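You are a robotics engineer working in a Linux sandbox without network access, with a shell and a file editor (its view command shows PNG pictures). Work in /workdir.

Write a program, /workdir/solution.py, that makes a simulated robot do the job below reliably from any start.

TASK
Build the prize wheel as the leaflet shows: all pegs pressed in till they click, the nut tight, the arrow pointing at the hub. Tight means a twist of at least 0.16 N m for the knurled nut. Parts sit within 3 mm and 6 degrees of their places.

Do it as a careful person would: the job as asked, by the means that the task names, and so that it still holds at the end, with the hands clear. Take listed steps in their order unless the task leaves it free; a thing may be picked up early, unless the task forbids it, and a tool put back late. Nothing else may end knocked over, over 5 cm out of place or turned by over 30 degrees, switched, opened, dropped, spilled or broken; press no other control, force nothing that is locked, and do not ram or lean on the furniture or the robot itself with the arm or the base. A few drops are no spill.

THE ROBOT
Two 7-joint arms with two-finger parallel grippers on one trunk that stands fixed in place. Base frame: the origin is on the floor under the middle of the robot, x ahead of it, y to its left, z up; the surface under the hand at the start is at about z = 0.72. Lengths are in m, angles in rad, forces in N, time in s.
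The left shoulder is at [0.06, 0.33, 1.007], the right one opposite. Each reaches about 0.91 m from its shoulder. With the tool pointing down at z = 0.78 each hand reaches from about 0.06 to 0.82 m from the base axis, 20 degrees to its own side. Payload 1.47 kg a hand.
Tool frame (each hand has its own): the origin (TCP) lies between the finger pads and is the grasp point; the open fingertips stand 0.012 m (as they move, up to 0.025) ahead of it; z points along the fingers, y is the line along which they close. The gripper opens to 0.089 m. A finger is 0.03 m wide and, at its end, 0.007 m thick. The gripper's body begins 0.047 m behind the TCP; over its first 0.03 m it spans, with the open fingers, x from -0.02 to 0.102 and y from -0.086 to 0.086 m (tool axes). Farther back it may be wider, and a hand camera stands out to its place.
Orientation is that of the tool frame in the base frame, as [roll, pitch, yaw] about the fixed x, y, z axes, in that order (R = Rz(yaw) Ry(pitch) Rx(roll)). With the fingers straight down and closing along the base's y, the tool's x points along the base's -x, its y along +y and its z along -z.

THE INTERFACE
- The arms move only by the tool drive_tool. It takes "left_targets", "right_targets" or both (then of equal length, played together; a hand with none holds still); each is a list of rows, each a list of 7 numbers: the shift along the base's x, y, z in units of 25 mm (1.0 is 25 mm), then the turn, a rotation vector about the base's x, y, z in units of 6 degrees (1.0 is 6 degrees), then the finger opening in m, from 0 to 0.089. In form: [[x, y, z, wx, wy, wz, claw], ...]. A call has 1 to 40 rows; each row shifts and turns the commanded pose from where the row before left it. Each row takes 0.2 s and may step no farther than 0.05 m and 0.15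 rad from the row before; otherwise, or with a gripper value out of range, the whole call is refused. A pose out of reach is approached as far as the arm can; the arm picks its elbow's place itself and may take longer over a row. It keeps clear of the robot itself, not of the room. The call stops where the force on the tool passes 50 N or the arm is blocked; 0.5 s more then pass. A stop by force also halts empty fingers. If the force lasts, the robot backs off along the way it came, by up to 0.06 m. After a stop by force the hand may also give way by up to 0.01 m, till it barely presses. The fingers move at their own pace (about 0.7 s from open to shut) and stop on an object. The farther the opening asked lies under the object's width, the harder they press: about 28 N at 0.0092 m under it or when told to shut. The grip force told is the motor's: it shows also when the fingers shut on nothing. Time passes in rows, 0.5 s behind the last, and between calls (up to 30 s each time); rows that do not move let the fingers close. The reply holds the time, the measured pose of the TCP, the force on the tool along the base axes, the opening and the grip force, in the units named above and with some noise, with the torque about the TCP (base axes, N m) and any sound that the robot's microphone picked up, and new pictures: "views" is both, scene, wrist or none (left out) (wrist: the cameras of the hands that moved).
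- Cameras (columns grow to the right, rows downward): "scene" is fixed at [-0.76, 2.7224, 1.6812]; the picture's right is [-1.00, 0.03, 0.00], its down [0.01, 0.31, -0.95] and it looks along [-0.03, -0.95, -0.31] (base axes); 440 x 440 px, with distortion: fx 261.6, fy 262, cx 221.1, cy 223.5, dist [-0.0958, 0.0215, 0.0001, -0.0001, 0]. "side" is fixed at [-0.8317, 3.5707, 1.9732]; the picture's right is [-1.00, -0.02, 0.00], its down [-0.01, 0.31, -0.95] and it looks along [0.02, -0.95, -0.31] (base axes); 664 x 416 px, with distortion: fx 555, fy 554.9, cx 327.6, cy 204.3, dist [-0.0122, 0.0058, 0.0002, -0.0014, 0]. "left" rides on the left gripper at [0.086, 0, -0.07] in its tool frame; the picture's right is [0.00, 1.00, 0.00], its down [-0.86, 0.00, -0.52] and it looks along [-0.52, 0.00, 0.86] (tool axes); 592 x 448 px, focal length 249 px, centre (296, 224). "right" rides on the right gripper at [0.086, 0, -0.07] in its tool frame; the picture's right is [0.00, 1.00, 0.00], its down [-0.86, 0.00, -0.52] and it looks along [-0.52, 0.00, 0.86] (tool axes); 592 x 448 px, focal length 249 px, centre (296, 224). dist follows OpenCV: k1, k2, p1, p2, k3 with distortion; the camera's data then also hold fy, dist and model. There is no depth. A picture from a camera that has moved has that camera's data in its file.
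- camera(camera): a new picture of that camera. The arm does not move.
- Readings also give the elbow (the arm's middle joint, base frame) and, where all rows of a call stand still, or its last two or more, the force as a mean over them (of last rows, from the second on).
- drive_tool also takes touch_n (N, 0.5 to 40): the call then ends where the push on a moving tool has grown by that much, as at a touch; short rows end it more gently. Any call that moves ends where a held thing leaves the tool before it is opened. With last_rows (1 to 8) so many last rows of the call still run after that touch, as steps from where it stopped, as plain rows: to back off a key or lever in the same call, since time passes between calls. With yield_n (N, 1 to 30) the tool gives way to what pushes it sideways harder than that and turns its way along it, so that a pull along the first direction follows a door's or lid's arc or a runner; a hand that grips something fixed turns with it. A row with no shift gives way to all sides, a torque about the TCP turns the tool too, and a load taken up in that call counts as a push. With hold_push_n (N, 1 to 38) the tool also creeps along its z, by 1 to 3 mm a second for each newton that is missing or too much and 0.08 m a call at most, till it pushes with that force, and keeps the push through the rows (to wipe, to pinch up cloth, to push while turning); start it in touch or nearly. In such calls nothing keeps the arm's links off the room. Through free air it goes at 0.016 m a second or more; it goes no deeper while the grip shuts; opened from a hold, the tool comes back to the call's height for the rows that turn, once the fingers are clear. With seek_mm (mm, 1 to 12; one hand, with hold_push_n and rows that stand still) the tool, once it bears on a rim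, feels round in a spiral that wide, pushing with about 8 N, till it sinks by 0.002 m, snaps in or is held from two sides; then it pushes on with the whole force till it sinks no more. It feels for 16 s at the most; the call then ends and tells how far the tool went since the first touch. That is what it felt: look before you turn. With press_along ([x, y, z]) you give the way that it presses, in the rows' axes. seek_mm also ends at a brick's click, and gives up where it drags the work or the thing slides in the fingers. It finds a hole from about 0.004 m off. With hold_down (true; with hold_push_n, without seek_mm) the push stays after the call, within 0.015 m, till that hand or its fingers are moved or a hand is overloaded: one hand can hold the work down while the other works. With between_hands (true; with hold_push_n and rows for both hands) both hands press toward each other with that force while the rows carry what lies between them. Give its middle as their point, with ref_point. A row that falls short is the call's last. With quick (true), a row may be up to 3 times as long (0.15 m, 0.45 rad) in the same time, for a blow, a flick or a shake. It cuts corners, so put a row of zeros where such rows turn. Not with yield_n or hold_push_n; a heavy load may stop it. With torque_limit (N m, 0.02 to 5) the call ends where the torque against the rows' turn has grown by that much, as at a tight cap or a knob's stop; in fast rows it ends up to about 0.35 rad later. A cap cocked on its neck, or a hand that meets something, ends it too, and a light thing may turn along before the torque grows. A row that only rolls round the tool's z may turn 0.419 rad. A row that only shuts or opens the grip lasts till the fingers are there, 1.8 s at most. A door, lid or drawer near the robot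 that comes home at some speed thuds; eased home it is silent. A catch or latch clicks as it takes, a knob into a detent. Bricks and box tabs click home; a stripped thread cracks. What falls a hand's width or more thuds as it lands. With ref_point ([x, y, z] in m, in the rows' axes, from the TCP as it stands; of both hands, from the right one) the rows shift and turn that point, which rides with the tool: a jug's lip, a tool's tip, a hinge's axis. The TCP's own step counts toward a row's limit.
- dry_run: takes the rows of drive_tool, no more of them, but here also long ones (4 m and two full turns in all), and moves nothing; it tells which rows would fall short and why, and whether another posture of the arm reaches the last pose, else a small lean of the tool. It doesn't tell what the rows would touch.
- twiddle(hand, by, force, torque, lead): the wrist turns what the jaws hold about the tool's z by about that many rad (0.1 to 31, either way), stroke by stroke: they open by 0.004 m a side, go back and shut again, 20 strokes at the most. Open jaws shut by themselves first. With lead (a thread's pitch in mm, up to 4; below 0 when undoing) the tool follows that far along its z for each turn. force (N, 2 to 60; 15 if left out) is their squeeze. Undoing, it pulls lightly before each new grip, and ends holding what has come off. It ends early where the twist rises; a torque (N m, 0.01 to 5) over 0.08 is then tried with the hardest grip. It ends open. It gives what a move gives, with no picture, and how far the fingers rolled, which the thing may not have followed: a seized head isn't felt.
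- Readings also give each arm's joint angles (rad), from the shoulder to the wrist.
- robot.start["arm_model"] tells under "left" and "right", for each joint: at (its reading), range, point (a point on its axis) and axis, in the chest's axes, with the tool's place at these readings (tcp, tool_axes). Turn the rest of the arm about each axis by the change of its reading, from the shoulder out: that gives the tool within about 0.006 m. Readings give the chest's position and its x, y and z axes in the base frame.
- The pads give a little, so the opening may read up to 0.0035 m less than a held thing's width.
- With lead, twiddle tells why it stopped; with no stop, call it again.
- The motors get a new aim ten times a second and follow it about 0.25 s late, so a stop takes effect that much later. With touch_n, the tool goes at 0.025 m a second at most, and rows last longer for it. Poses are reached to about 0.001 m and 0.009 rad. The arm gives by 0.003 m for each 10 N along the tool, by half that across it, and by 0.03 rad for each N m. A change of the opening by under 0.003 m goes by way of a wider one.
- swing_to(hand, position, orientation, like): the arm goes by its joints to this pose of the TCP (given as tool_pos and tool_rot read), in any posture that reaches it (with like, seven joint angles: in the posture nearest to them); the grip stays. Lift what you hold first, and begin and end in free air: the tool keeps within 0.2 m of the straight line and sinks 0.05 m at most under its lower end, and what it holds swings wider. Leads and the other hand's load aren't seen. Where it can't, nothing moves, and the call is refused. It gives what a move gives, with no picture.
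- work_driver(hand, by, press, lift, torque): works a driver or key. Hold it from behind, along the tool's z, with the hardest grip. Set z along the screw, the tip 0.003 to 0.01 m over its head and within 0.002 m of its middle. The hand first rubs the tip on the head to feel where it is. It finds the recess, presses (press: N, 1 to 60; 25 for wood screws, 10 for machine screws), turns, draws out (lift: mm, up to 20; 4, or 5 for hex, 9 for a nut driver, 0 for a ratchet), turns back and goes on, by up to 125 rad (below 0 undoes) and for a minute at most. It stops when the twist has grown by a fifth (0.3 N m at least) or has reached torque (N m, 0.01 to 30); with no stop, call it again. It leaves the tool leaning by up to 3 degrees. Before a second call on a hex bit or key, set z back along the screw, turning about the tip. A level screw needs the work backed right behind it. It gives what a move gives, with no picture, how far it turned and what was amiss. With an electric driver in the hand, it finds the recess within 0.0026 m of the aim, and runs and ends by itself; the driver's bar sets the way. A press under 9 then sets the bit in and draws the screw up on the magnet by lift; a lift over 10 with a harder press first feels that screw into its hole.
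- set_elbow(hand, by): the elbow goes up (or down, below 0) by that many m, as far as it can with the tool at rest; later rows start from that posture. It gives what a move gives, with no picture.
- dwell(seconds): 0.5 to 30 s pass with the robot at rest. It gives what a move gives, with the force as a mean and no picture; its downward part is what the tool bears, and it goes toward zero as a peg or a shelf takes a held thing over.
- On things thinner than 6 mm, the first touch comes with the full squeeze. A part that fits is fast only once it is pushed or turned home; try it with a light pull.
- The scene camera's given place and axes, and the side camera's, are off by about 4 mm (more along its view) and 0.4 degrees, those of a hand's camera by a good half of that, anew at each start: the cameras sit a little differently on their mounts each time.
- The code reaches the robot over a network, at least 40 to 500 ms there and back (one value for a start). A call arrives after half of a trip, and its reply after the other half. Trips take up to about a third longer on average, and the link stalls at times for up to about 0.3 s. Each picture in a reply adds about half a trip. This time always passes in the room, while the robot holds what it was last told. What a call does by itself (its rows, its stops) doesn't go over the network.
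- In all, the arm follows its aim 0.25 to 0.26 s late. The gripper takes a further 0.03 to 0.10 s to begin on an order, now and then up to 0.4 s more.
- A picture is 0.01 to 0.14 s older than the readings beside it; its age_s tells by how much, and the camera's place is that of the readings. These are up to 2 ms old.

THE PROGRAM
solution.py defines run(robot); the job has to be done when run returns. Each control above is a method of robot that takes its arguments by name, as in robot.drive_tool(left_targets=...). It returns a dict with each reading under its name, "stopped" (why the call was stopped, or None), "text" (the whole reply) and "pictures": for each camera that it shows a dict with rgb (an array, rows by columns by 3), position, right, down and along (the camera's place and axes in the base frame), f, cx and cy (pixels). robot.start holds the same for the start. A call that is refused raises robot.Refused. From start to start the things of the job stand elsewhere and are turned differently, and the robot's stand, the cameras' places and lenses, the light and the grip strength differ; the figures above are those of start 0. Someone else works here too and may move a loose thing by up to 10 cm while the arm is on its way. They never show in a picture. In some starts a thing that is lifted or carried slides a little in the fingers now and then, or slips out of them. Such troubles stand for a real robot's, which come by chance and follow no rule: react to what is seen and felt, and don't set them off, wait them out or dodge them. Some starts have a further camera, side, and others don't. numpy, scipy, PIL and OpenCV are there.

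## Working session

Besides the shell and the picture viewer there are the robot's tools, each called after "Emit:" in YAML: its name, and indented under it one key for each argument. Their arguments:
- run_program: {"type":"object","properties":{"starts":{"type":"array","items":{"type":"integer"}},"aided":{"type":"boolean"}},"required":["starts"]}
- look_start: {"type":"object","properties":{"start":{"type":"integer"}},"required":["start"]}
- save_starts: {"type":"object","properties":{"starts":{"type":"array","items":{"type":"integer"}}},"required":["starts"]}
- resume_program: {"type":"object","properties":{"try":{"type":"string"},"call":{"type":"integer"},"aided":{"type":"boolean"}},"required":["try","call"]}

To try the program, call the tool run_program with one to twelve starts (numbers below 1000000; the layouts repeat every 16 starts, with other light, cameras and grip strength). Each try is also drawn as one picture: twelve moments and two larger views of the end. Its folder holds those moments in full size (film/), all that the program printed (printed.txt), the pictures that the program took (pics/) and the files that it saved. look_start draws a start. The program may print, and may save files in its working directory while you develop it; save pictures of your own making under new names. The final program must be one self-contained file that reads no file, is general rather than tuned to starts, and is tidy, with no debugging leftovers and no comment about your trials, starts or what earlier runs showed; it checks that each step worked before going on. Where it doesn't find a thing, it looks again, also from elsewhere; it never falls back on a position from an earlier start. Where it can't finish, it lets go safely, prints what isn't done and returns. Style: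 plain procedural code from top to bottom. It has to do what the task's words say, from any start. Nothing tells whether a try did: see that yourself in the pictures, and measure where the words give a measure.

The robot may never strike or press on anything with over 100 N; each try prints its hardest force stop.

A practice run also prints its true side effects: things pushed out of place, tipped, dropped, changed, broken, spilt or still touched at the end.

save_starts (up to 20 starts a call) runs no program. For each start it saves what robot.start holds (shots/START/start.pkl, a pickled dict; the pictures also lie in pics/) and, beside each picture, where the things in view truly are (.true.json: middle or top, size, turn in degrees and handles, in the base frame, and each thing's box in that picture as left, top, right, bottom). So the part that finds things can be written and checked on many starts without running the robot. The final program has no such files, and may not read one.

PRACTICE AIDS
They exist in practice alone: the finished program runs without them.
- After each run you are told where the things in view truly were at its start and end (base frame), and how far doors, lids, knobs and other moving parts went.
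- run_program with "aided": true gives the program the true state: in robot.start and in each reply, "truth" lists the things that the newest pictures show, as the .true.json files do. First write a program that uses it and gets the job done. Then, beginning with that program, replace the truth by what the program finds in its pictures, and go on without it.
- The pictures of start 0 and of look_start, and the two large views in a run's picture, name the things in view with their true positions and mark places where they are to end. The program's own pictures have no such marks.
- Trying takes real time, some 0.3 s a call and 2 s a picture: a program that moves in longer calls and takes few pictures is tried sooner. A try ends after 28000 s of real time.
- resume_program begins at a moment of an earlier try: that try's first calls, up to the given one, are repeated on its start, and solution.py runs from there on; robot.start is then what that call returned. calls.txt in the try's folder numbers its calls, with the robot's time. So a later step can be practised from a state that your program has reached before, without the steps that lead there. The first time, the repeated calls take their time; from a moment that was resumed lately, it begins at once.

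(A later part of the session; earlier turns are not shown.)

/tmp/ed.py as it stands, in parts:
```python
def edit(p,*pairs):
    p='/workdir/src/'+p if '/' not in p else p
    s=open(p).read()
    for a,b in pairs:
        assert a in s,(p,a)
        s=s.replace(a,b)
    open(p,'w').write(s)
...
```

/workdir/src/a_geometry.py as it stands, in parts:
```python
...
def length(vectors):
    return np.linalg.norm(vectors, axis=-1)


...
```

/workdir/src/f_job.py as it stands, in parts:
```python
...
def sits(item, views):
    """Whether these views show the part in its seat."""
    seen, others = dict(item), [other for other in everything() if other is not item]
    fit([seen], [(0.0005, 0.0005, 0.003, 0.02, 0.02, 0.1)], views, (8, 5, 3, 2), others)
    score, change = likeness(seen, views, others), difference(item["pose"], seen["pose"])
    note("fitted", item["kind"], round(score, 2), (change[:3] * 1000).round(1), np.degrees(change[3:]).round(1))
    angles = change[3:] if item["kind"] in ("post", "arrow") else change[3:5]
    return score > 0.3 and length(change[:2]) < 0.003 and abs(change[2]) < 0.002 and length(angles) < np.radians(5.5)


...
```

```bash
cd /workdir && cat src/d_plan.py src/e_move.py
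```

```text
# ---------------------------------------------------------------- choosing hand and grasp

SHOULDERS = {hand: np.array([0.06, 0.33 * SIDE[hand], 1.007]) for hand in HANDS}
UPPER_ARM, FOREARM, ELBOW_SET, WRIST_SET, WRIST_TO_TCP = 0.2976, 0.3512, 0.2225, 0.076, 0.247
FINGER_ROOMS = (0.006, 0.0025)
COST_OF_A_MOVE = 4.0
NO_WAY = 1000.0


def grasps_on(centre, basis, width, half_a, half_b, contact, lows, pitches):
    """Grasps across two opposite sides. In the plane of the pads, b is the part's upright and a the way the tool leans.

    The fingertips are set so that they keep off a floor under b, and off one under a as well where they have to.
    """
    touched = grid(np.arange(-contact, contact + 0.5), np.arange(-half_b, half_b + 0.1, 0.5))
    grasps = []
    for pitch in pitches:
        sin, cos = np.sin(np.radians(pitch)), np.cos(np.radians(pitch))
        for a in {round(1.7 - half_a + 15 * cos, 1)} | ({0.0} if pitch <= 30 else set()):
            for low in lows:
                b = low + 15 * sin
                offsets = touched - (a, b)
                held = touched[(np.abs(offsets @ (cos, -sin)) < 14.5) & (np.abs(offsets @ (sin, cos) - 20) < 18.5)]
                span = length(np.ptp(held, axis=0)) if len(held) else 0
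                if span >= 4.5 and (pitch >= 20 or a == 0):
                    for flip in (0, 180):
                        tip = frame(np.array([a, 0, b]) / 1000, about("y", pitch) @ FINGERS_DOWN @ about("z", flip))
                        pose = frame(np.array(centre) / 1000, basis) @ tip @ frame(-UP * fingertip(width / 1000))
                        grasps.append((pose, width / 1000, (6 / min(span, 16)) ** 2 + 0.3 * (a / 10) ** 2))
    return grasps


def grasp_table(grasps):
    poses, widths, costs = zip(*grasps)
    return dict(poses=np.array(poses), widths=np.array(widths), costs=np.array(costs))


SLIGHT, STEEP = (0, 4, 8, 12, 16, 20), (25, 30, 35, 40, 45, 50, 60, 75, 90)
GRASPS = {
    "peg": grasp_table(grasps_on((0, 0, 20), np.eye(3), 12.4, 6.2, 11, 0, (-17, -14, -10, -6, 0), SLIGHT + STEEP)),
    "bush": grasp_table(grasps_on((0, 0, 0), np.eye(3), 27, 4, 6, 0, (-15, -10, -3.7, -1.5), SLIGHT + STEEP)),
    "nut": grasp_table(grasps_on((0, 0, 0), np.eye(3), 29.4, 4, 7, 0, (-15, -10, -4.5, -2), SLIGHT + STEEP)),
    "wheel": grasp_table(grasps_on((0, 0, 22), about("z", 7.5), 35, 18, 10, 0, (-8,), SLIGHT[:4])),
    "post": grasp_table(grasps_on((0, 0, 40), np.eye(3), 18, 9, 22, 9, (-15, -4, 6), SLIGHT + STEEP)),
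    "arrow": grasp_table(
        grasps_on((0, 0, 7), np.eye(3), 22, 11, 7, 11, (-5, -2), SLIGHT + STEEP[:6])
        + grasps_on((0, 0, 7), about("z", 180), 22, 11, 7, 11, (-5, -2), SLIGHT[1:])
        + grasps_on((0, 0, 7), about("x", 180), 22, 11, 7, 11, (-5,), (0,) + STEEP[2:6])
        + grasps_on((0, 0, 7), about("x", 90), 14, 11, 11, 11, (-8,), (0,) + STEEP[2:6])
        + grasps_on((0, 0, 7), about("x", -90), 14, 11, 11, 11, (-8,), (0,) + STEEP[2:6])),
}
ROUND = np.array([frame(rotation=about("z", angle)) for angle in range(0, 360, 15)])
EITHER_FACE = np.vstack([ROUND, ROUND @ frame(rotation=about("x", 180))])
SYMMETRIES = {"peg": ROUND, "bush": EITHER_FACE, "nut": EITHER_FACE, "wheel": ROUND, "post": ROUND[::6], "arrow": ROUND[:1]}
MOST_LEAN = {"peg": 17, "bush": 21, "nut": 1.5, "wheel": 9, "post": 17, "arrow": 17}


def skin(solids, spacing):
    """Points all over these bodies' surfaces, about so far apart."""
    points = []
    for body in solids:
        corners = body["corners"]
        for triangle in corners[ConvexHull(corners).simplices]:
            count = int(length(triangle - np.roll(triangle, 1, 0)).max() / spacing * 2) + 1
            shares = grid(*[np.linspace(0, 1, count + 1)] * 2)
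            shares = shares[shares.sum(1) < 1.001]
            points.append(np.c_[shares, 1 - shares.sum(1)] @ triangle)
    points = np.vstack([body["corners"] for body in solids] + points)
    return points[np.unique((points / spacing).round(), axis=0, return_index=True)[1]]


@cache
def pinches(kind):
    """Every way, on a grid, to pinch the part across one of its axes, however little of it the pads get."""
    points, grasps = skin(SHAPES[kind]["solids"], 0.0015), []
    for basis in [np.eye(3), about("x", 90)] + [about("z", 90)] * (kind == "arrow"):
        for rotation in [basis @ about("y", pitch) @ FINGERS_DOWN for pitch in range(0, 360, 15)]:
            local, middle = points @ rotation, SHAPES[kind]["middle"] @ rotation
            low, high = local.min(0), local.max(0)
            depths = np.arange(high[2] - 0.0017, low[2] + 0.003, -0.0025)
            for x, z in grid(np.arange(low[0] - 0.011, high[0] + 0.012, 0.004), depths[depths < low[2] + 0.045]):
                beyond = np.maximum(np.abs(local[:, 0] - x) - 0.015, local[:, 2] - z)
                covered, held = local[beyond < 0.0005, 1], local[(beyond < -0.002) & (local[:, 2] > z - 0.035), 1]
                if len(held) > 8 and np.ptp(covered) - np.ptp(held) < 0.0007:
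                    width, touching = round(np.ptp(held), 3), min((held < held.min() + 0.0005).sum(), (held > held.max() - 0.0005).sum())
                    tool = frame(rotation @ (x, (held.min() + held.max()) / 2, z - fingertip(width)), rotation)
                    cost = 10 / np.sqrt(touching) + 40 * np.hypot(x - middle[0], z - 0.008 - middle[2])
                    grasps += [(tool @ flip, width, cost) for flip in ROUND[::12]]
    return grasp_table(grasps)


@cache
def gripper_points(width, room=FINGER_ROOMS[0]):
    """Points on the fingers, from shut on this width to open by this room a side, and on the rest of the hand."""
    half, tip, far = width * 500, fingertip(width) * 1000, (width / 2 + room) * 1000
    fingers = np.array([(x, side * y, tip - back) for x in np.linspace(-15, 15, 5) for side in (1, -1)
                        for back in (0, 6, 13, 20, 30, 40) for y in (half + 0.5, far + 7 + back / 4)]) / 1000
    rest = finger_solids(width + 2 * room)[1::2] + [
        box(55, 102, -45, 45, -120, -47), box(-40, 60, -55, 55, -150, -85), lathe([(50, -150), (50, -290)], count=8)]
    return fingers, skin(rest, 0.022)


def leaflet_zone():
    """The room kept free for the leaflet that stands behind the board."""
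    zone = shape([solid(rect(180, 450, -340, 340, -12), rect(268, 450, -340, 340, 265))], spacing=100)
    return dict(kind="leaflet", shape=zone, pose=job["board"]["pose"])


def widened(heights, reach):
    return cv2.dilate(heights, cv2.getStructuringElement(cv2.MORPH_ELLIPSE, (2 * reach + 1,) * 2))


def obstacle_maps(without):
    """The height map without this part, with everything widened by 1, 3, 6 and 12 mm."""
    maps = [height_map([item for item in everything() if item is not without] + [leaflet_zone()])]
    for reach in (1, 2, 3, 6):
        maps.append(widened(maps[-1], reach))
    return maps[1:]


def clearance(tools, points, heights):
    """For each tool pose, how far these points of the tool stay above the heights."""
    least = []
    for batch in np.array_split(tools.astype(np.float32), len(tools) // 1000 + 1):
        world = points.astype(np.float32) @ batch[:, :3, :3].transpose(0, 2, 1) + batch[:, None, :3, 3]
        least.append((world[..., 2] - heights[cells(world)]).min(1))
    return np.concatenate(least)


def crowding(tools, width, maps):
    """A cost for how near the hand comes to other things."""
    fingers, rest = gripper_points(width, job["room"])
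    cost = np.full(len(tools), NO_WAY)
    clear = np.flatnonzero(clearance(tools, fingers, maps[0]) > 0.0012)
    clear = clear[clearance(tools[clear], rest, maps[3]) > 0.003]
    cost[clear] = 3.0
    for heights, level in ((maps[1], 0.8), (maps[2], 0.2), (maps[3], 0.0)):
        clear = clear[clearance(tools[clear], fingers, heights) > 0.0012]
        cost[clear] = level
    return cost


def dot(a, b):
    return (a * b).sum(-1)


def unit(vectors):
    return vectors / length(vectors)[..., None].clip(1e-9)


def strain(hand, tools):
    """A cost for how near the arm, elbow up, is to the end of its reach or of its wrist's range."""
    place, across, along = tools[..., :3, 3] - SHOULDERS[hand], tools[..., :3, 0], tools[..., :3, 2]
    offset = outward = unit(place * (1, 1, 0))
    for _ in range(4):
        wrist = place - WRIST_TO_TCP * along - WRIST_SET * offset
        span, level = length(wrist), unit(wrist * (1, 1, 0))
        bend = np.arccos(((FOREARM ** 2 + span ** 2 - UPPER_ARM ** 2) / (2 * FOREARM * span)).clip(-1, 1))
        slope = (np.arcsin(wrist[..., 2] / span) - bend - ELBOW_SET)[..., None]
        forearm = level * np.cos(slope) + UP * np.sin(slope)
        offset = unit(forearm - along * dot(forearm, along)[..., None])
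    under = level * np.sin(slope) - UP * np.cos(slope)
    twist = np.degrees(np.abs(np.arctan2(dot(along, np.cross(UP, level)), dot(along, under))))
    flex = np.degrees(np.arccos(dot(forearm, along).clip(-1, 1)))
    roll = np.degrees(np.arccos(dot(offset, across).clip(-1, 1)))
    upright = across - (along - UP) * (across[..., 2] / (along[..., 2] - 1).clip(max=-1e-6))[..., None]
    roll = np.maximum(roll, np.degrees(np.arccos(dot(outward, upright).clip(-1, 1))))
    lifted = length(wrist + 0.06 * UP)
    cost = 3 * ramp(span, 0.615, 0.64) ** 2 + 0.5 * ramp(roll, 100, 150) + ramp(flex, 35, 20) + ramp(twist, 60, 95)
    possible = (span < 0.64) & (lifted < 0.646) & (span > 0.24) & (roll < 150) & (flex > 20) & (flex < 140) & (twist < 95)
    return np.where(possible, cost, NO_WAY)


def grasp_costs(kind, poses, grasps, maps, most_lean=None):
    """The cost of having the part at each pose, by pose, hand, symmetry and grasp. Fitting a part allows less lean."""
    tools = np.asarray(poses)[:, None, None] @ SYMMETRIES[kind][:, None] @ grasps["poses"]
    lean = np.degrees(np.arccos(-tools[..., 2, 2].clip(-1, 1)))
    askew = np.degrees(np.arcsin(np.abs(tools[..., 2, 1]).clip(0, 1)))
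    cost = (lean / (10 if most_lean else 45)) ** 2 + (askew / 10) ** 2 + grasps["costs"] / 2
    worth = np.nonzero((lean <= (most_lean or 61)) & (askew < (30 if kind in ("arrow", "post") else 9)))
    costs = np.full((len(tools), 2) + tools.shape[1:3], NO_WAY)
    tools, widths = tools[worth], grasps["widths"][worth[2]]
    strains, crowded = np.array([strain(hand, tools) for hand in HANDS]), np.full(len(tools), NO_WAY)
    for width in set(widths):
        chosen = (widths == width) & (strains.min(0) < NO_WAY)
        crowded[chosen] = crowding(tools[chosen], width, maps)
    for k in range(2):
        costs[worth[0], k, worth[1], worth[2]] = cost[worth] + strains[k] + crowded
    return costs


def best_turn(kind, costs):
    """Costs by pose, hand and grasp. Only the wheel shows how it is turned, so there each turn is a grasp of its own."""
    return costs.reshape(len(costs), 2, -1) if kind == "wheel" else costs.min(2)


def free_spots(maps, radius):
    """Spots on the board, well apart, with nothing within this radius."""
    board, spots = job["board"]["pose"], []
    around = np.vstack([ring(r, 0, count=int(300 * r) + 1) for r in np.arange(0, radius, 0.012)])
    local = grid(np.arange(-0.135, 0.1, 0.01), np.arange(-0.34, 0.35, 0.01), [0])
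    for spot in carry(board, local[np.argsort(length(local - (-0.17, 0, 0)))]):
        flat = np.abs(maps[2][cells(spot + around)] - board[2, 3]).max() < 0.001
        if flat and all(length(spot - other) > 0.07 for other in spots):
            spots.append(spot)
    return spots[:10]


def resting_places(kind, maps):
    """Where the part can be set down on its way: the pose it is let go in, the pose it then has, and how deep it goes in."""
    board, places = job["board"]["pose"], []
    headings = range(0, 360, 30)
    rotations = {"peg": attitudes((90,), headings), "wheel": attitudes((0,), headings[::2]),
                 "post": attitudes((0,), headings[:3]) + attitudes((90,), headings),
                 "arrow": attitudes((0, -90), headings)}.get(kind, [np.eye(3)] + attitudes((45,), headings))
    corners, middle = SHAPES[kind]["corners"], SHAPES[kind]["middle"]
    for spot in free_spots(maps, SHAPES[kind]["radius"] + 0.004):
        for rotation in rotations:
            poses = [frame(spot - turned @ middle * (1, 1, 0) - UP * (corners @ turned[2]).min(), turned)
                     for turned in (rotation, np.eye(3) if kind in ("bush", "nut") else rotation)]
            places.append((*poses, 0.0))
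    for x, y in HOLDERS if kind == "peg" else ():
        pose = board @ frame((x / 1000, y / 1000, 0))
        if maps[2][cells(pose[:3, 3])] < board[2, 3] + 0.009:
            places.append((pose, pose, 0.008))
    return places


def whims(item, size):
    """Random extra costs for a part that has given trouble, so that the next attempt differs."""
    return job["dice"].random(size) * min(job["troubles"].get(item["kind"], 0), 4) * 0.7


def plan_move(item, seat):
    """The next move of a loose part on the cheapest way to its seat, or None if there is no way."""
    kind, maps = item["kind"], obstacle_maps(item)
    picks = grasp_costs(kind, [item["pose"]], GRASPS[kind], maps)
    picks += whims(item, picks.shape[1:]) + np.array([0.3 * (hand != job["hand"]) for hand in HANDS])[:, None, None]
    first = best_turn(kind, picks)[0]
    final = best_turn(kind, grasp_costs(kind, [seat], GRASPS[kind], maps, MOST_LEAN[kind]))
    places, onward = [(seat, seat, None)], final
    if (first + final[0]).min() > COST_OF_A_MOVE + 1:
        places += resting_places(kind, maps)
    if len(places) > 1:
        down, up = [np.concatenate([best_turn(kind, grasp_costs(kind, [place[k] for place in places[n:n + 20]], GRASPS[kind], maps))
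                                    for n in range(1, len(places), 20)]) for k in (0, 1)]
        for _ in range(3):
            rest = (up + onward.min(0)).min((1, 2)) + COST_OF_A_MOVE
            onward = np.concatenate([final, down + rest[:, None, None]])
    total = first + onward.min(0)
    if total.min() >= NO_WAY:
        return None
    side, index = np.unravel_index(total.argmin(), total.shape)
    hand, (goal, after, depth) = HANDS[side], places[onward[:, side, index].argmin()]
    if kind == "wheel":
        symmetry, index = divmod(index, len(GRASPS[kind]["widths"]))
    else:
        tools = item["pose"] @ SYMMETRIES[kind] @ GRASPS[kind]["poses"][index]
        symmetry = (picks[0, side, :, index] + turning(hand, tools)).argmin()
    grasp = SYMMETRIES[kind][symmetry] @ GRASPS[kind]["poses"][index]
    note("plan", kind, hand, "cost", total.min().round(2), "to", "seat" if depth is None else goal[:3, 3].round(3), round(tilt(goal)),
         "lean", round(180 - tilt(item["pose"] @ grasp)), "pitch", round(180 - tilt(grasp)))
    return dict(hand=hand, grasp=grasp, width=GRASPS[kind]["widths"][index], goal=goal, after=after, depth=depth)


def plan_pinch(item):
    """Any pinch that gets a part out of an awkward place, with the fingers less far open if need be, or None."""
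    kind, maps = item["kind"], obstacle_maps(item)
    for room in FINGER_ROOMS if kind != "wheel" else ():
        job["room"], grasps = room, pinches(kind)
        costs = grasp_costs(kind, [item["pose"]], grasps, maps)[0]
        costs += whims(item, costs.shape)
        side, symmetry, index = np.unravel_index(costs.argmin(), costs.shape)
        if costs.min() < NO_WAY:
            grasp = SYMMETRIES[kind][symmetry] @ grasps["poses"][index]
            note("pinch", kind, HANDS[side], costs.min().round(2), grasps["widths"][index], room, "lean", round(180 - tilt(item["pose"] @ grasp)))
            return dict(hand=HANDS[side], grasp=grasp, width=grasps["widths"][index], goal=None)
    return None


def turning(hand, tools):
    """A small cost for how far the hand has to turn to these poses."""
    now = lean_and_heading(hand, tool_pose(hand), True)[1]
    return np.array([0.15 * abs(lean_and_heading(hand, tool)[1] - now) if tool[2, 2] < -0.3 else 0 for tool in tools])


def plan_placing(hand, goal, most_lean):
    """The goal, turned as suits the hand best where the held part's symmetry allows it, or None."""
    item = job["held"]
    grasps = grasp_table([(inverse(job["grip"]), job["width"], 0.0)])
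    costs = grasp_costs(item["kind"], [goal], grasps, obstacle_maps(item), most_lean)[0, HANDS.index(hand), :, 0]
    goals = goal @ SYMMETRIES[item["kind"]]
    costs = costs + turning(hand, goals @ grasps["poses"][0])
    best = 0 if item["kind"] == "wheel" else costs.argmin()
    return goals[best] if costs[best] < NO_WAY else None


def pair_peg_and_hole(holes, due):
    """The loose peg and the hole among those due that are best done next, with an eye on all that follow."""
    pegs = [item for item in job["parts"] if item["kind"] == "peg" and not item["fitted"]]
    finals = grasp_costs("peg", [peg_seat(hole) for hole in holes], GRASPS["peg"], obstacle_maps(None), MOST_LEAN["peg"]).min(2)
    usable = finals.min((0, 1)) < NO_WAY
    grasps = {key: values[usable] for key, values in GRASPS["peg"].items()}
    extra = np.array([0.3 * (hand != job["hand"]) for hand in HANDS])[:, None]
    costs = np.array([(grasp_costs("peg", [peg["pose"]], grasps, obstacle_maps(peg)).min(2) + finals[..., usable] + extra)
                      .min((1, 2), initial=NO_WAY) for peg in pegs])
    costs = np.minimum(costs, 20 + 5 * np.isin(holes, due)) + whims(pegs[0], costs.shape)
    pairs = [(costs[p, h] + 100 * (holes[h] not in due), p, h) for p, h in zip(*linear_sum_assignment(costs - 100 * np.isin(holes, due)))]
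    _, p, h = min(pairs)
    return pegs[p], holes[h]


# ---------------------------------------------------------------- moving the arms

class Setback(Exception):
    """A step didn't work; the table is looked over again and the step tried anew."""


def ask(control, **arguments):
    job["reply"] = getattr(job["robot"], control)(**arguments)
    return job["reply"]


def reading(hand, name):
    return np.float64(job["reply"][f"{hand}_{name}"])


def tool_pose(hand):
    return frame(reading(hand, "tool_pos"), Rotation.from_euler("xyz", reading(hand, "tool_rot")).as_matrix())


def bearing(hand, pose):
    return np.arctan2(pose[1, 3] - SHOULDERS[hand][1], pose[0, 3] - SHOULDERS[hand][0])


def lean_and_heading(hand, pose, as_it_stands=False):
    """The tool's lean off the vertical, and its turn about it, counted on the side that the wrist can get to."""
    lean = np.cross(-UP, pose[:3, 2]) / np.sinc(1 - tilt(pose) / 180)
    across = turn(-lean) @ pose[:3, 0]
    middle = bearing(hand, pose) + (SIDE[hand] * reading(hand, "joint angles")[6] if as_it_stands else 0)
    return lean, middle + wrap(np.arctan2(across[1], across[0]) - middle)


def drive(hand, steps, **options):
    """Plays these steps, each a shift in m and a turn in rad, at the hand's present opening."""
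    rows = [[*map(float, np.r_[step[:3] / 0.025, step[3:] / np.radians(6)]), float(job["gap"][hand])] for step in steps]
    for first in range(0, len(rows), 40):
        reply = ask("drive_tool", **{f"{hand}_targets": rows[first:first + 40]}, views="none", **options)
        job["clicked"] |= any(word in reply["text"] for word in ("snap", "click"))
        if job["held"]:
            job["held"]["pose"] = tool_pose(hand) @ job["grip"]
            check_hold(hand)
        if reply["stopped"]:
            return reply["stopped"]
    return None


def check_hold(hand):
    """Raises a setback if the fingers aren't on the held part any more."""
    if reading(hand, "finger_gap") < job["width"] - 0.005:
        lose(job["held"])
        raise Setback("the fingers are empty")


def lose(item):
    job["lost_at"] = middle_of(item)
    job["parts"] = [other for other in job["parts"] if other is not item]
    if item is job["held"]:
        job["held"] = None


def set_gap(hand, gap):
    job["gap"][hand] = float(np.clip(gap, 0, WIDE_OPEN))
    drive(hand, [np.zeros(6)])


def difference(pose, goal):
    return np.r_[goal[:3, 3] - pose[:3, 3], rotvec(goal[:3, :3] @ pose[:3, :3].T)]


def step_to(hand, goal, stride=0.02, **options):
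    """A short straight move from where the tool is."""
    change = difference(tool_pose(hand), goal)
    count = int(max(length(change[:3]) / stride, length(change[3:]) / 0.1)) + 1
    return drive(hand, [change / count] * count, **options)


def true_up(hand, goal, within):
    """Corrects the tool's pose until it is within this distance of the goal, and tells whether it is about there."""
    for share in (1, 0.7, 0.5):
        change = difference(tool_pose(hand), goal)
        if length(change[:3]) < within and length(change[3:]) < 0.015:
            break
        step_to(hand, nudged(tool_pose(hand), share * change, tool_pose(hand)[:3, 3]))
    change = difference(tool_pose(hand), goal)
    return length(change[:3]) < within + 0.002 and length(change[3:]) < 0.04


def lower(hand, distance, stride, touch=2.5):
    """Goes down by this distance, or up if it is below zero, and tells whether the hand met something on the way."""
    count = int(abs(distance) / stride) + 1
    return drive(hand, [np.r_[-UP * distance / count, 0, 0, 0]] * count, touch_n=touch)


def poses_between(hand, start, goal, stride, angle):
    (lean0, heading0), (lean1, heading1) = lean_and_heading(hand, start, True), lean_and_heading(hand, goal)
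    if length(difference(start, goal)[3:]) < 0.3:
        heading1 = heading0 + wrap(heading1 - heading0)
    count = int(max(length(goal[:3, 3] - start[:3, 3]) / stride, (length(lean1 - lean0) + abs(heading1 - heading0)) / angle)) + 1
    return [frame(start[:3, 3] + share * (goal[:3, 3] - start[:3, 3]),
                  turn(lean0 + share * (lean1 - lean0)) @ turn(UP * (heading0 + share * (heading1 - heading0))) @ FINGERS_DOWN)
            for share in np.linspace(0, 1, count + 1)]


def at_height(pose, height):
    return shifted(pose, UP * max(height - pose[2, 3], 0))


def swing(hand, goal):
    """Goes to the goal by the joints, ending with the elbow up."""
    side, angle = SIDE[hand], bearing(hand, goal)
    like = [-side * angle, 0.3, 0, 1.7, 0, 1.14, side * (lean_and_heading(hand, goal)[1] - angle)]
    ask("swing_to", hand=hand, position=goal[:3, 3].tolist(), like=[float(joint) for joint in like],
        orientation=Rotation.from_matrix(goal[:3, :3]).as_euler("xyz").tolist())


def straighten_arm(hand):
    """Brings the arm back to its usual posture, high over the near side of the table."""
    now = tool_pose(hand)
    step_to(hand, at_height(now, 0.97), 0.04)
    angle = np.clip(bearing(hand, now), -0.4, 0.4)
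    swing(hand, frame(SHOULDERS[hand] + about("z", np.degrees(angle)) @ (0.52, 0, -0.04), turn(UP * angle) @ FINGERS_DOWN))


def fly(hand, goal):
    """Up, across and down to the goal, clear of what is on the way and of any loose part that may have been put there."""
    start, item = tool_pose(hand), job["held"]
    points = np.vstack(gripper_points(round(max(job["gap"][hand], reading(hand, "finger_gap")), 2)))
    if item:
        points = np.vstack([points, carry(job["grip"], np.vstack([item["shape"]["corners"], item["shape"]["points"][::4]]))])
    way = np.array(poses_between(hand, start, goal, 0.01, 0.08))
    heights = obstacle_maps(item)[3]
    if length(goal[:2, 3] - start[:2, 3]) > 0.05:
        heights = heights.clip(max([top_of(other) for other in job["parts"] if other is not item and not other["fitted"]], default=0))
    height = (way[:, 2, 3] - clearance(way, points, heights)).max() + 0.012
    stops = [start, at_height(start, height), at_height(goal, height), goal]
    stride, angle = (0.04, 0.14) if item else (0.07, 0.3)
    steps = []
    for a, b in zip(stops, stops[1:]):
        if np.abs(a - b).max() > 1e-4:
            upright = length(a[:2, 3] - b[:2, 3]) < 1e-6
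            poses = poses_between(hand, a, b, 0.025 if upright else stride, angle)
            steps += [difference(p, q) for p, q in zip(poses, poses[1:])] + [np.zeros(6)]
    stopped = drive(hand, steps, **({} if item else {"quick": True}))
    if stopped:
        raise Setback(stopped)


def travel(hand, goal, within=0.003):
    """Takes the hand through free air to the goal, once the other hand is out of the way."""
    if job["hand"] != hand:
        other, job["hand"] = job["hand"], hand
        if other:
            park(other)
    if abs(reading(hand, "joint angles")[0] + SIDE[hand] * bearing(hand, tool_pose(hand))) > 1.3 and not job["held"]:
        straighten_arm(hand)
    fly(hand, goal)
    if length(difference(tool_pose(hand), goal)[:3]) > 0.02 or not true_up(hand, goal, within):
        straighten_arm(hand)
        fly(hand, goal)
        if not true_up(hand, goal, within):
            raise Setback("the arm didn't get there")


def parking_place(hand):
    return frame((0.48, 0.56 * SIDE[hand], 0.95), about("z", 20 * SIDE[hand]) @ FINGERS_DOWN)


def park(hand):
    job["gap"][hand] = WIDE_OPEN
    fly(hand, parking_place(hand))


def look(hand):
    picture = job["robot"].camera(camera=hand)["pictures"][hand]
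    view = make_view(picture, hand, tool_pose(hand), float(reading(hand, "finger_gap")))
    if job["held"]:
        job["held"]["pose"] = view["tool"] @ job["grip"]
    return view
```

```bash
cd /workdir && cat src/c_find.py; cat dev/tail.py dev/build.py
```

```text
# ---------------------------------------------------------------- finding the parts

CELL = 0.001
MAP_CORNER, MAP_SIZE = np.array([0.2, -0.8]), (900, 1600)
COLOURS = {"peg": 0, "arrow": 1, "bush": 2, "nut": 3, "post": 3, "wheel": 4, "base": 5}
LARGE = ("board", "base", "wheel")
PART_COUNT = {"wheel": 1, "post": 1, "arrow": 1, "bush": 1, "nut": 1, "peg": 8}


def grid(*ranges):
    return np.stack(np.meshgrid(*ranges, indexing="ij"), -1).reshape(-1, len(ranges))


def ramp(values, nought, one):
    return ((values - nought) / (one - nought)).clip(0, 1)


def inner_points(model, count=60):
    points = np.random.default_rng(0).uniform(model["corners"].min(0), model["corners"].max(0), (40 * count, 3))
    depth = [(points @ body["planes"][:, :3].T + body["planes"][:, 3]).max(1) for body in model["solids"]]
    return points[np.min(depth, 0) < -0.0005][:count]


def attitudes(leans, headings, rolls=(0,)):
    return [about("z", heading) @ about("y", lean) @ about("x", roll)
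            for lean in leans for heading in headings for roll in rolls]


INNER = {kind: inner_points(SHAPES[kind]) for kind in PART_COUNT}
WASHER_ATTITUDES = [np.eye(3)] + attitudes((25, 50, 85), range(0, 360, 30))
ATTITUDES = {
    "peg": [np.eye(3)] + attitudes((30, 60, 90, 110), range(0, 360, 20)),
    "bush": WASHER_ATTITUDES,
    "nut": WASHER_ATTITUDES,
    "post": attitudes((0,), (0, 30, 60)) + attitudes((45, 70, 90, 110), range(0, 360, 15)),
    "arrow": attitudes((-25, 0, 20), range(0, 360, 15), (0, 90, 180, 270)) + attitudes((-90,), range(0, 360, 30)),
}


def cells(points):
    index = ((points[..., :2] - MAP_CORNER) / CELL + 0.5).astype(int)
    return index[..., 0].clip(0, MAP_SIZE[0] - 1), index[..., 1].clip(0, MAP_SIZE[1] - 1)


def height_map(scene):
    """How high the table and these things reach, for each square mm."""
    heights = np.full(MAP_SIZE, job["board"]["pose"][2, 3] - 0.012, np.float32)
    for item in scene:
        for body in item["shape"]["solids"]:
            rows, columns = cells(carry(item["pose"], body["corners"]))
            window = heights[rows.min():rows.max() + 1, columns.min():columns.max() + 1]
            covered = np.zeros(window.shape, np.uint8)
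            cv2.fillConvexPoly(covered, cv2.convexHull(np.c_[columns - columns.min(), rows - rows.min()].astype(np.int32)), 1)
            normals = body["planes"][:, :3] @ item["pose"][:3, :3].T
            offsets = body["planes"][:, 3] - normals @ item["pose"][:3, 3]
            roof = normals[:, 2] > 0.05
            spots = (np.argwhere(covered) + (rows.min(), columns.min())) * CELL + MAP_CORNER
            top = ((-offsets[roof] - spots @ normals[roof, :2].T) / normals[roof, 2]).min(1)
            window[covered > 0] = np.maximum(window[covered > 0], top)
    return heights


def colours_of(view):
    """How well each pixel's colour suits each kind of thing. The board's brown is the measure for light and cast."""
    if "colours" not in view:
        board = np.array([1.17, 1.0, 0.88]) * np.median(view["image"])
        if "board" in job:
            spots = carry(job["board"]["pose"], grid(np.arange(-0.16, 0.165, 0.01), np.arange(-0.37, 0.375, 0.01), [0.001]))
            camera = camera_of(view)
            seen = in_sight(job["board"], spots, view, camera, everything())
            if seen.sum() > 30:
                shades = sample(view["image"], project(view, camera, spots[seen])[0])
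                shades = shades[np.argsort(shades.sum(1))]
                job["brown"][view["hand"]] = np.median(shades[len(shades) // 5:len(shades) * 3 // 5], 0)
            board = job["brown"].get(view["hand"], board)
        ratio = (view["image"] + 4) / (board.astype(np.float32) + 4)
        red, blue = np.log(ratio[..., 0] / ratio[..., 1]), np.log(ratio[..., 2] / ratio[..., 1])
        light, cold = np.log(ratio.mean(2)), blue - red
        view["colours"] = [
            ramp(4 * red + 1.6 * blue - light, 0.5, 0.9) * ramp(light, 0, -0.3) * ramp(np.abs(blue + 0.1), 0.45, 0.3)
            * ramp(red, 0.55, 0.42),
            ramp(red + 0.3 * light + 0.15 * blue, 0.12, 0.22) * ramp(red, 0.12, 0.2) * ramp(blue, 0.1, 0),
            np.maximum(ramp(blue, -0.3, -0.45) * ramp(red + 0.3 * blue, 0.2, 0.1), 0.7 * ramp(light, 0.6, 0.75)),
            ramp(cold, 0.04, 0.14) * ramp(cold, 0.7, 0.5),
            np.maximum(ramp(np.abs(red), 0.22, 0.35) * ramp(red - blue + 0.5, -0.1, 0.1), ramp(blue, -0.35, -0.5)),
            ramp(cold, 0.35, 0.55) * ramp(blue, 0.1, 0.25)]
    return view["colours"]


def colour_vote(kind, points, views):
    """How well the views agree on the kind's colour at these points, and how many of them see each point."""
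    total, count = np.zeros(points.shape[:-1]), np.zeros(points.shape[:-1])
    for view in views:
        pixels, local = project(view, camera_of(view), points)
        seen = sample(view["free"], pixels) * ramp(length(local), 0.6, 0.45) * (local[..., 2] > 0.02)
        total += seen * sample(colours_of(view)[COLOURS[kind]], pixels)
        count += seen
    return total / np.maximum(count, 1e-6), count


def colour_match(item, views, scene):
    """The share of the item's visible body that has its colour, and the share that is in sight."""
    points, total, count = carry(item["pose"], INNER[item["kind"]]), 0.0, 0
    for view in views:
        camera = camera_of(view)
        seen = in_sight(item, points, view, camera, scene)
        total += sample(colours_of(view)[COLOURS[item["kind"]]], project(view, camera, points[seen])[0]).sum()
        count += seen.sum()
    return total / max(count, 1), count / len(points)


def everything():
    return [job["board"], job["base"]] + job["parts"]


def parts_of(kind):
    return [item for item in job["parts"] if item["kind"] == kind]


def fitted(*kinds):
    return [item for item in job["parts"] if item["fitted"] and item["kind"] in kinds]


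def views_on(point, views):
    """The views that show this point from near enough."""
    showing = []
    for view in views:
        pixels, local = project(view, camera_of(view), point)
        if local[2] > 0.03 and length(local) < 0.52 and sample(view["inside"], pixels) > 0.5:
            showing.append(view)
    return showing


def find_base(views):
    """A rough pose of the base, from its blue plate, or None."""
    rows, columns = np.arange(0.2, 1.1, 0.004), np.arange(-0.7, 0.7, 0.004)
    spots, evidence, count = grid(rows, columns, [0.752]), 0, 0
    for view in views:
        pixels, local = project(view, camera_of(view), spots)
        seen = sample(view["free"], pixels) * (local[:, 2] > 0.02)
        colour = np.max([colours_of(view)[COLOURS[kind]] for kind in ["base"] + ["wheel"] * bool(fitted("wheel"))], 0)
        evidence, count = evidence + seen * (2 * sample(colour, pixels) - 1), count + seen
    evidence = (evidence / np.maximum(count, 1)).reshape(len(rows), -1).astype(np.float32)
    best, found = 0.5, None
    offsets = grid(*[np.arange(-50, 51) * 0.004] * 2, [0])
    for heading in range(-30, 31, 2):
        beyond = (np.abs(offsets @ about("z", heading))[:, :2] - (0.1225, 0.1)).max(1)
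        plate, border = beyond < 0, (beyond > 0) & (beyond < 0.03)
        pattern = (plate / plate.sum() - border / border.sum()).reshape(101, 101) / 2
        score = cv2.filter2D(evidence, -1, pattern.astype(np.float32), borderType=cv2.BORDER_CONSTANT)
        if score.max() > best:
            best, found = score.max(), frame(spots[score.argmax()], about("z", heading))
    return found if found is None else found @ frame((0.0225, 0, -0.02))


def ground_map(scene):
    """The heights on which a loose part can rest, the floors of the holders included."""
    ground, board = height_map([item for item in scene if item["kind"] in LARGE]), job["board"]["pose"]
    for (x, y), size in [(spot, 5) for spot in HOLDERS] + [(POST_HOLDER, 11)]:
        hollow = grid(*[np.arange(-size, size + 0.1, 0.5)] * 2, [0]) + (x, y, 0)
        ground[cells(carry(board, hollow / 1000))] = board[2, 3]
    return ground


def depth_in_ground(item, ground):
    """How far the part would have to rise to rest on the ground; below zero if it floats."""
    corners = carry(item["pose"], item["shape"]["corners"])
    beside = corners[:, None] + np.vstack([ring(0.002, 0, count=4), np.zeros(3)])
    under = ground[cells(beside)]
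    return max((under.min(1) - corners[:, 2]).max(), min((under.max(1) - corners[:, 2]).max(), 0))


def settle(item, views, scene, ground):
    """Sets a part that stands nearly upright exactly so, on what is under it."""
    if item["kind"] in ("bush", "nut") and item["pose"][2, 2] < 0:
        item["pose"] = item["pose"] @ frame(rotation=about("x", 180))
    pose = item["pose"]
    if tilt(pose) < {"wheel": 1.5, "arrow": 5}.get(item["kind"], 9):
        lean = np.cross(pose[:3, 2], UP) / np.sinc(np.radians(tilt(pose)) / np.pi)
        level = dict(item, pose=nudged(pose, np.r_[0, 0, 0, lean], middle_of(item)))
        rise = depth_in_ground(level, ground)
        if abs(rise) < 0.006:
            item["pose"] = shifted(level["pose"], UP * rise)
            fit([item], [ON_ITS_FACE], views, (3, 2, 2), scene)
    level_roll(item)


def level_roll(item):
    """Rolls the frame of a round part that leans or lies until its y is level, so that its grasps are."""
    if item["kind"] in ("peg", "bush", "nut") and tilt(item["pose"]) > 1:
        item["pose"] = item["pose"] @ frame(rotation=turn(UP * np.arctan2(item["pose"][2, 1], item["pose"][2, 0])))


def likeness(item, views, scene):
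    """From 0 to 1: how well the views bear out that the part is where it is thought to be."""
    edges, amount = edge_match(item, views, scene)
    colour, sight = colour_match(item, views, scene)
    return edges * min(1, 0.4 + colour) * min(1, sight / min(1.5, 0.4 * len(views) + 0.01), amount / 15)


def best_fit(kind, poses, views, scene, ground):
    """Fits the part from each of these poses and gives the best outcome with its score."""
    outcomes = []
    for pose in poses:
        item = thing(kind, pose)
        fit([item], [ANY_WAY], views, (7, 5, 4, 3, 2), scene)
        settle(item, views, scene, ground)
        misfit = ramp(np.abs(depth_in_ground(item, ground)), 0.002, 0.006)
        outcomes.append((likeness(item, views, scene) * (1 - 0.35 * misfit), item))
    return max(outcomes, key=lambda outcome: outcome[0])


def likely_poses(kind, seed, views, ground, count):
    """The poses near the seed in which the part, resting on the ground, best fills its colour."""
    model, rotations = SHAPES[kind], np.array(ATTITUDES[kind])
    span = 0.4 * model["radius"] + 0.002
    middles = seed + grid(*[np.linspace(-span, span, 7)] * 2, [0])
    corners = np.einsum("rij,cj->rci", rotations, model["corners"][::1 + len(model["corners"]) // 40] - model["middle"])
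    inner = np.einsum("rij,cj->rci", rotations, INNER[kind][:30] - model["middle"])
    middles = np.repeat(middles[None], len(rotations), 0)
    middles[..., 2] = (ground[cells(middles[:, :, None] + corners[:, None])] - corners[:, None, :, 2]).max(2)
    if kind in ("peg", "post"):
        middles = np.concatenate([middles, middles - 0.009 * UP * (rotations[:, None, 2:, 2] > 0.999)], 1)
    score = colour_vote(kind, middles[:, :, None] + inner[:, None], views)[0].mean(2)
    order = np.argsort(-score.max(1) - 0.1 * (rotations[:, 2, 2] > 0.999))[:count]
    return [frame(middles[r, score[r].argmax()] - rotations[r] @ model["middle"], rotations[r]) for r in order]


def sector_colours(pose, views, radii):
    """The mean colour of each of the wheel's sectors, in steps of 3 degrees."""
    points = carry(pose, np.array([ring(radius, 10, count=120) for radius in radii]) / 1000)
    total, count = np.zeros((120, 3)), np.zeros((120, 1))
    for view in views:
        pixels = project(view, camera_of(view), points)[0]
        seen = sample(view["free"], pixels)[..., None]
        total, count = total + (seen * sample(view["image"], pixels)).sum(0), count + seen.sum(0)
    return total / np.maximum(count, 1e-6) + 4


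def turn_wheel_to_pattern(item, views, trusted=0):
    """Turns the wheel's frame so that the red sector with the 1 lies between its first and second hole.

    The colours repeat after half a turn, so the digit is read unless they agree within the trusted number of degrees.
    """
    shades = np.log(sector_colours(item["pose"], views, (28, 34, 40, 82)))
    shades -= shades.mean(1, keepdims=True)
    pattern = np.tile(np.repeat([[2, -1, -1], [0, 0, 0], [-2, 1.5, 0.5], [1, 0.7, -1.7]], 15, 0), (2, 1))
    spin = 3 * max(range(-30, 30), key=lambda steps: (np.roll(shades, -steps, 0) * pattern).sum()) - 1.5
    item["pose"] = item["pose"] @ frame(rotation=about("z", spin))
    if abs(spin) > trusted:
        digits = sector_colours(item["pose"], views, range(44, 72, 2))[:, 1]
        ink = [digits[k + 3:k + 13].mean() - min(digits[k + 2:k + 4].mean(), digits[k + 12:k + 14].mean()) for k in (0, 60)]
        item["pose"] = item["pose"] @ frame(rotation=about("z", 180 * (ink[0] > ink[1])))


def find_wheel(views, scene):
    rows, columns = np.arange(-0.32, 0.25, 0.004), np.arange(-0.6, 0.6, 0.004)
    beyond = length(grid(*[np.arange(-30, 31) * 0.004] * 2)).reshape(61, 61)
    disc, border = (beyond > 0.02) & (beyond < 0.088), (beyond > 0.095) & (beyond < 0.12)
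    pattern, outcomes = (disc / disc.sum() - border / border.sum()).astype(np.float32), []
    for height in (0.002, 0.012, 0.027, 0.042, 0.06, 0.08):
        spots = carry(job["board"]["pose"], grid(rows, columns, [height]))
        vote, count = colour_vote("wheel", spots, views)
        score = cv2.filter2D((vote ** 2 * (count > 1.2)).reshape(len(rows), -1).astype(np.float32), -1, pattern)
        if score.max() > 0.25:
            item = thing("wheel", frame(spots[score.argmax()] - 0.01 * UP))
            near = views_on(middle_of(item), views)
            fit([item], [(0.02, 0.02, 0.02, 0.3, 0.3, FIXED)], near, (16, 12, 9, 6, 4), scene)
            turn_wheel_to_pattern(item, near)
            fit([item], [ANY_WAY], near, (5, 4, 3, 2), scene)
            outcomes.append((edge_match(item, near, scene)[0], item, near))
    score, item, near = max(outcomes, key=lambda outcome: outcome[0], default=(0, None, None))
    if score < 0.5:
        return []
    turn_wheel_to_pattern(item, near)
    fit([item], [ANY_WAY], near, (4, 3, 2), scene)
    settle(item, near, scene, ground_map(scene))
    return [item]


def seeds_for(kind, views, ground):
    """Spots on the table with the kind's colour, each with a rank; a patch of about the part's size ranks highest."""
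    rows, columns = np.arange(-0.24, 0.24, 0.002), np.arange(-0.62, 0.62, 0.002)
    local = grid(rows, columns, [0])
    spots, seeds, ranks = carry(job["board"]["pose"], local), [], []
    spots[:, 2] = cv2.dilate(ground, np.ones((5, 5)))[cells(spots)]
    usual = 1 - 0.5 * ((local[:, 0] < -0.215) | (local[:, 0] > 0.18) | (spots[:, 2] > job["board"]["pose"][2, 3] + 0.0205))
    spots[:, 2] = cv2.morphologyEx(ground, cv2.MORPH_OPEN, np.ones((35, 35)))[cells(spots)]
    for heights in {"peg": [(0.006,), (0.015, 0.028)], "post": [(0.009,), (0.025, 0.05)]}.get(kind, [(0.007,)]):
        votes = [colour_vote(kind, spots + UP * height, views) for height in heights]
        vote = np.mean([share * ramp(count, 1.2, 2.2) for share, count in votes], 0).reshape(len(rows), -1)
        core = cv2.GaussianBlur(vote, (0, 0), 1.5 if kind == "peg" else 2.5)
        rank = (core - 0.9 * cv2.GaussianBlur(vote, (0, 0), 12)).ravel() * usual
        seeds.append(spots[core.ravel() > 0.4] + UP * np.mean(heights))
        ranks.append(rank[core.ravel() > 0.4].clip(0.01))
    return np.vstack(seeds), np.concatenate(ranks)


def outside_of(item, points):
    """About how far these points lie outside the part."""
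    local = carry(inverse(item["pose"]), points)
    return np.min([(local @ body["planes"][:, :3].T + body["planes"][:, 3]).max(1) for body in item["shape"]["solids"]], 0)


def overlaps(item, scene):
    inner = carry(item["pose"], INNER[item["kind"]])
    return any((outside_of(other, inner) < 0).mean() > 0.2 for other in scene if other["kind"] not in LARGE)


def find_parts(kind, wanted, views, scene):
    """Up to so many parts of this kind that the views show and that aren't in the scene yet."""
    if kind == "wheel":
        return find_wheel(views, scene)
    ground, found, doubtful = ground_map(scene), [], []
    seeds, ranks = seeds_for(kind, views, ground)
    for item in scene:
        if item["kind"] not in LARGE:
            ranks[outside_of(item, seeds) < 0.005] = 0
    for _ in range(20 + 2 * wanted):
        if len(found) == wanted or not ranks.any():
            break
        seed = seeds[ranks.argmax()]
        ranks[length(seeds - seed) < 0.01] = 0
        near = views_on(seed, views)
        poses = likely_poses(kind, seed, near, ground, 10 if kind == "arrow" else 6)
        score, item = best_fit(kind, poses, near, scene + found, ground)
        note("seed", kind, seed.round(3), round(score, 2), middle_of(item).round(4), round(tilt(item["pose"])))
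        if score > 0.62 and not overlaps(item, scene + found):
            found.append(item)
            ranks[outside_of(item, seeds) < 0.006] = 0
        elif score > 0.48:
            doubtful.append((score, item))
    for _, item in sorted(doubtful, key=lambda outcome: -outcome[0]):
        if len(found) < wanted and not overlaps(item, scene + found):
            found.append(item)
    return found


def note(*words):
    pass


# ================================================================ debug tail
import pickle as _pickle, traceback as _tb, time as _time, base64 as _b64, zlib as _zlib
_D = dict(n=0, pics=0, log=None)
_KIND = {'arrow pointer': 'arrow', 'brass bush': 'bush', 'knurled nut': 'nut', 'numbered wheel': 'wheel', 'pointer post': 'post', 'wheel peg': 'peg'}
np.set_printoptions(precision=4, suppress=True, linewidth=250)


def note(*words):
    if _D["log"]:
        print(*words, file=_D["log"], flush=True)


_print = print


def print(*a, **k):
    _print(*a, **k)
    if "file" not in k:
        note("PRINT", *a)
        _D["setbacks"] = _D.get("setbacks", 0) + (": " in str(a[0]))


class _Tap:
    def __init__(self, robot):
        self.robot, self.start, self.Refused = robot, robot.start, robot.Refused
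        self.rec = open("record.pkl", "wb")
        self.keep("start", {}, robot.start)

    def keep(self, name, args, reply):
        slim = dict(reply) if isinstance(reply, dict) else reply
        if isinstance(reply, dict):
            slim["pictures"] = {k: dict(p, rgb=cv2.imencode(".png", np.asarray(p["rgb"]))[1]) for k, p in (reply.get("pictures") or {}).items()}
        _pickle.dump((name, args, slim), self.rec)
        self.rec.flush()

    def __getattr__(self, name):
        def call(**args):
            try:
                r = getattr(self.robot, name)(**args)
            except self.Refused as e:
                note("REFUSED", name, e)
                self.keep(name, args, str(e))
                raise
            _D["n"] += 1
            self.keep(name, args, r)
            h = args.get("hand") or args.get("camera") or ("left" if "left_targets" in args else "right")
            extra = {k: v for k, v in r.items() if k not in ("text", "pictures", "truth", "time_s") and not k.startswith(("left_", "right_", "chest", "left joints", "right joints")) and v}
            opts = {k: v for k, v in args.items() if not k.endswith("targets") and k not in ("views", "hand", "camera", "like", "position", "orientation")}
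            note(f"  #{_D['n']} camera {h[0]} pic {_D['pics']}") if name == "camera" else note(f"  #{_D['n']} {r['time_s']:.1f} {name[:5]} {h[0]} {len(args.get(h + '_targets', []))}", opts or "", np.array(r[h + "_tool_pos"]),
                 np.degrees(r[h + "_tool_rot"]).round(1), "F", r[h + "_wrist_force"], "g", r[h + "_finger_gap"], r[h + "_finger_force"], extra or "")
            _D["pics"] += name == "camera"
            if name == "camera" and r.get("truth") and "board" in job:
                out = []
                for t in r["truth"]:
                    k = _KIND.get(t["name"])
                    mine = [i for i in job["parts"] if i["kind"] == k]
                    if mine:
                        mid = lambda i: carry(tool_pose(h) @ job["grip"], i["shape"]["middle"]) if i is job["held"] else middle_of(i)
                        i = min(mine, key=lambda i: length(mid(i) - t["centre"]))
                        d = (mid(i) - t["centre"]) * 1000
                        if i is job["held"] or length(d) > 2.2:
                            out.append(f"{'HELD ' if i is job['held'] else ''}{k} {np.array(t['centre'])} T{t['tilt']} y{t['yaw']} err{d.round(1)}")
                if out:
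                    note("      truth:", "; ".join(out))
            return r
        return call


def _state():
    s = {k: v for k, v in job.items() if k not in ("robot", "reply")}
    items = everything()
    shapes = [i.pop("shape") for i in items]
    data = _pickle.dumps(s)
    for i, sh in zip(items, shapes):
        i["shape"] = sh
    return data


_advance = advance
MAX_SETBACKS, MAX_TIME = 3, 1300


class _Stop(Exception):
    pass


def advance(kind):
    if _D.get("setbacks", 0) > MAX_SETBACKS or job["reply"]["time_s"] > MAX_TIME:
        raise _Stop()
    note("=====", kind, "call", _D["n"], "cpu", round(_time.process_time()))
    open(f"state{_D['n']}.pkl", "wb").write(_state())
    return _advance(kind)


_run = run


def run(robot):
    _D["log"] = open("log.txt", "w")
    if RESUME:
        def _restore():
            job.update(_pickle.loads(_zlib.decompress(_b64.b64decode(RESUME[1]))))
            for i in everything():
                i["shape"] = SHAPES[i["kind"]]
        _D["n"] = RESUME[0]
        globals().update(locate_board=_restore, first_survey=lambda: None)
    try:
        _run(_Tap(robot))
    except _Stop:
        print("debug stop")
    except Exception:
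        note(_tb.format_exc())
        print(_tb.format_exc()[-400:])
"""build.py clean | debug [run call] [extra.py]"""
import sys,glob,ast,base64,zlib
src=''.join(open(f).read() for f in sorted(glob.glob('/workdir/src/*.py')))
mode=sys.argv[1]
if mode=='clean':
    tree=ast.parse(src); lines=src.split('\n'); drop=set()
    for n in ast.walk(tree):
        if isinstance(n,ast.Expr) and isinstance(n.value,ast.Call) and getattr(n.value.func,'id','')=='note': drop|=set(range(n.lineno-1,n.end_lineno))
        if isinstance(n,ast.FunctionDef) and n.name=='note': drop|=set(range(n.lineno-3,n.end_lineno))
    out='\n'.join(l for i,l in enumerate(lines) if i not in drop)
else:
    res=None; rest=sys.argv[2:]
    if len(rest)>=2 and rest[1].isdigit():
        res=(int(rest[1]),base64.b64encode(zlib.compress(open(f'/workdir/runs/{rest[0]}/state{rest[1]}.pkl','rb').read())).decode()); rest=rest[2:]
    out=src+f'\nRESUME={res!r}\n'+open('/workdir/dev/tail.py').read()+''.join(open(f).read() for f in rest)
compile(out,'solution.py','exec')
open('/workdir/solution.py','w').write(out); print(len(out.split('\n')),'lines')
```

```bash
cd /workdir/dev && cat > /tmp/e1.py <<'EOF'
from ed import *
edit('f_job.py', ('''    angles = change[3:] if item["kind"] in ("post", "arrow") else change[3:5]
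    return score > 0.3 and length(change[:2]) < 0.003 and abs(change[2]) < 0.002 and length(angles) < np.radians(5.5)
''','''    angles, play = change[3:] if item["kind"] in ("post", "arrow") else change[3:5], 0.002 if item["kind"] == "peg" else 0.003
    return score > 0.3 and length(change[:2]) < 0.003 and abs(change[2]) < play and length(angles) < np.radians(5.5)
'''))
EOF
cat ed.py; PYTHONPATH=. python /tmp/e1.py; cd .. && python dev/build.py debug && python dev/lint.py; ls runs
```

```text
def edit(p,*pairs):
    p='/workdir/src/'+p if '/' not in p else p
    s=open(p).read()
    for a,b in pairs:
        assert a in s,(p,a)
        s=s.replace(a,b)
    open(p,'w').write(s)
def redef(p,name,text):
    """replace top-level def"""
    import ast
    p='/workdir/src/'+p; s=open(p).read(); L=s.split('\n')
    n=next(n for n in ast.parse(s).body if getattr(n,'name','')==name)
    a=min([n.lineno]+[d.lineno for d in n.decorator_list])-1
    if text: L[a:n.end_lineno]=text.strip('\n').split('\n')
    else: del L[a:n.end_lineno+2]
    open(p,'w').write('\n'.join(L))
1980 lines
undefined set()
unused set()
002_start0
003_start0
004_start0
005_start0
006_start0
007_start0
008_start11
008_start12
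008_start18
008_start38
008_start4
008_start42
008_start5
008_start7
009_start1
009_start3
009_start6
009_start9
010_start1
011_start1
012_start1
012_start3
012_start6
012_start9
013_start0
013_start11
013_start4
013_start7
```

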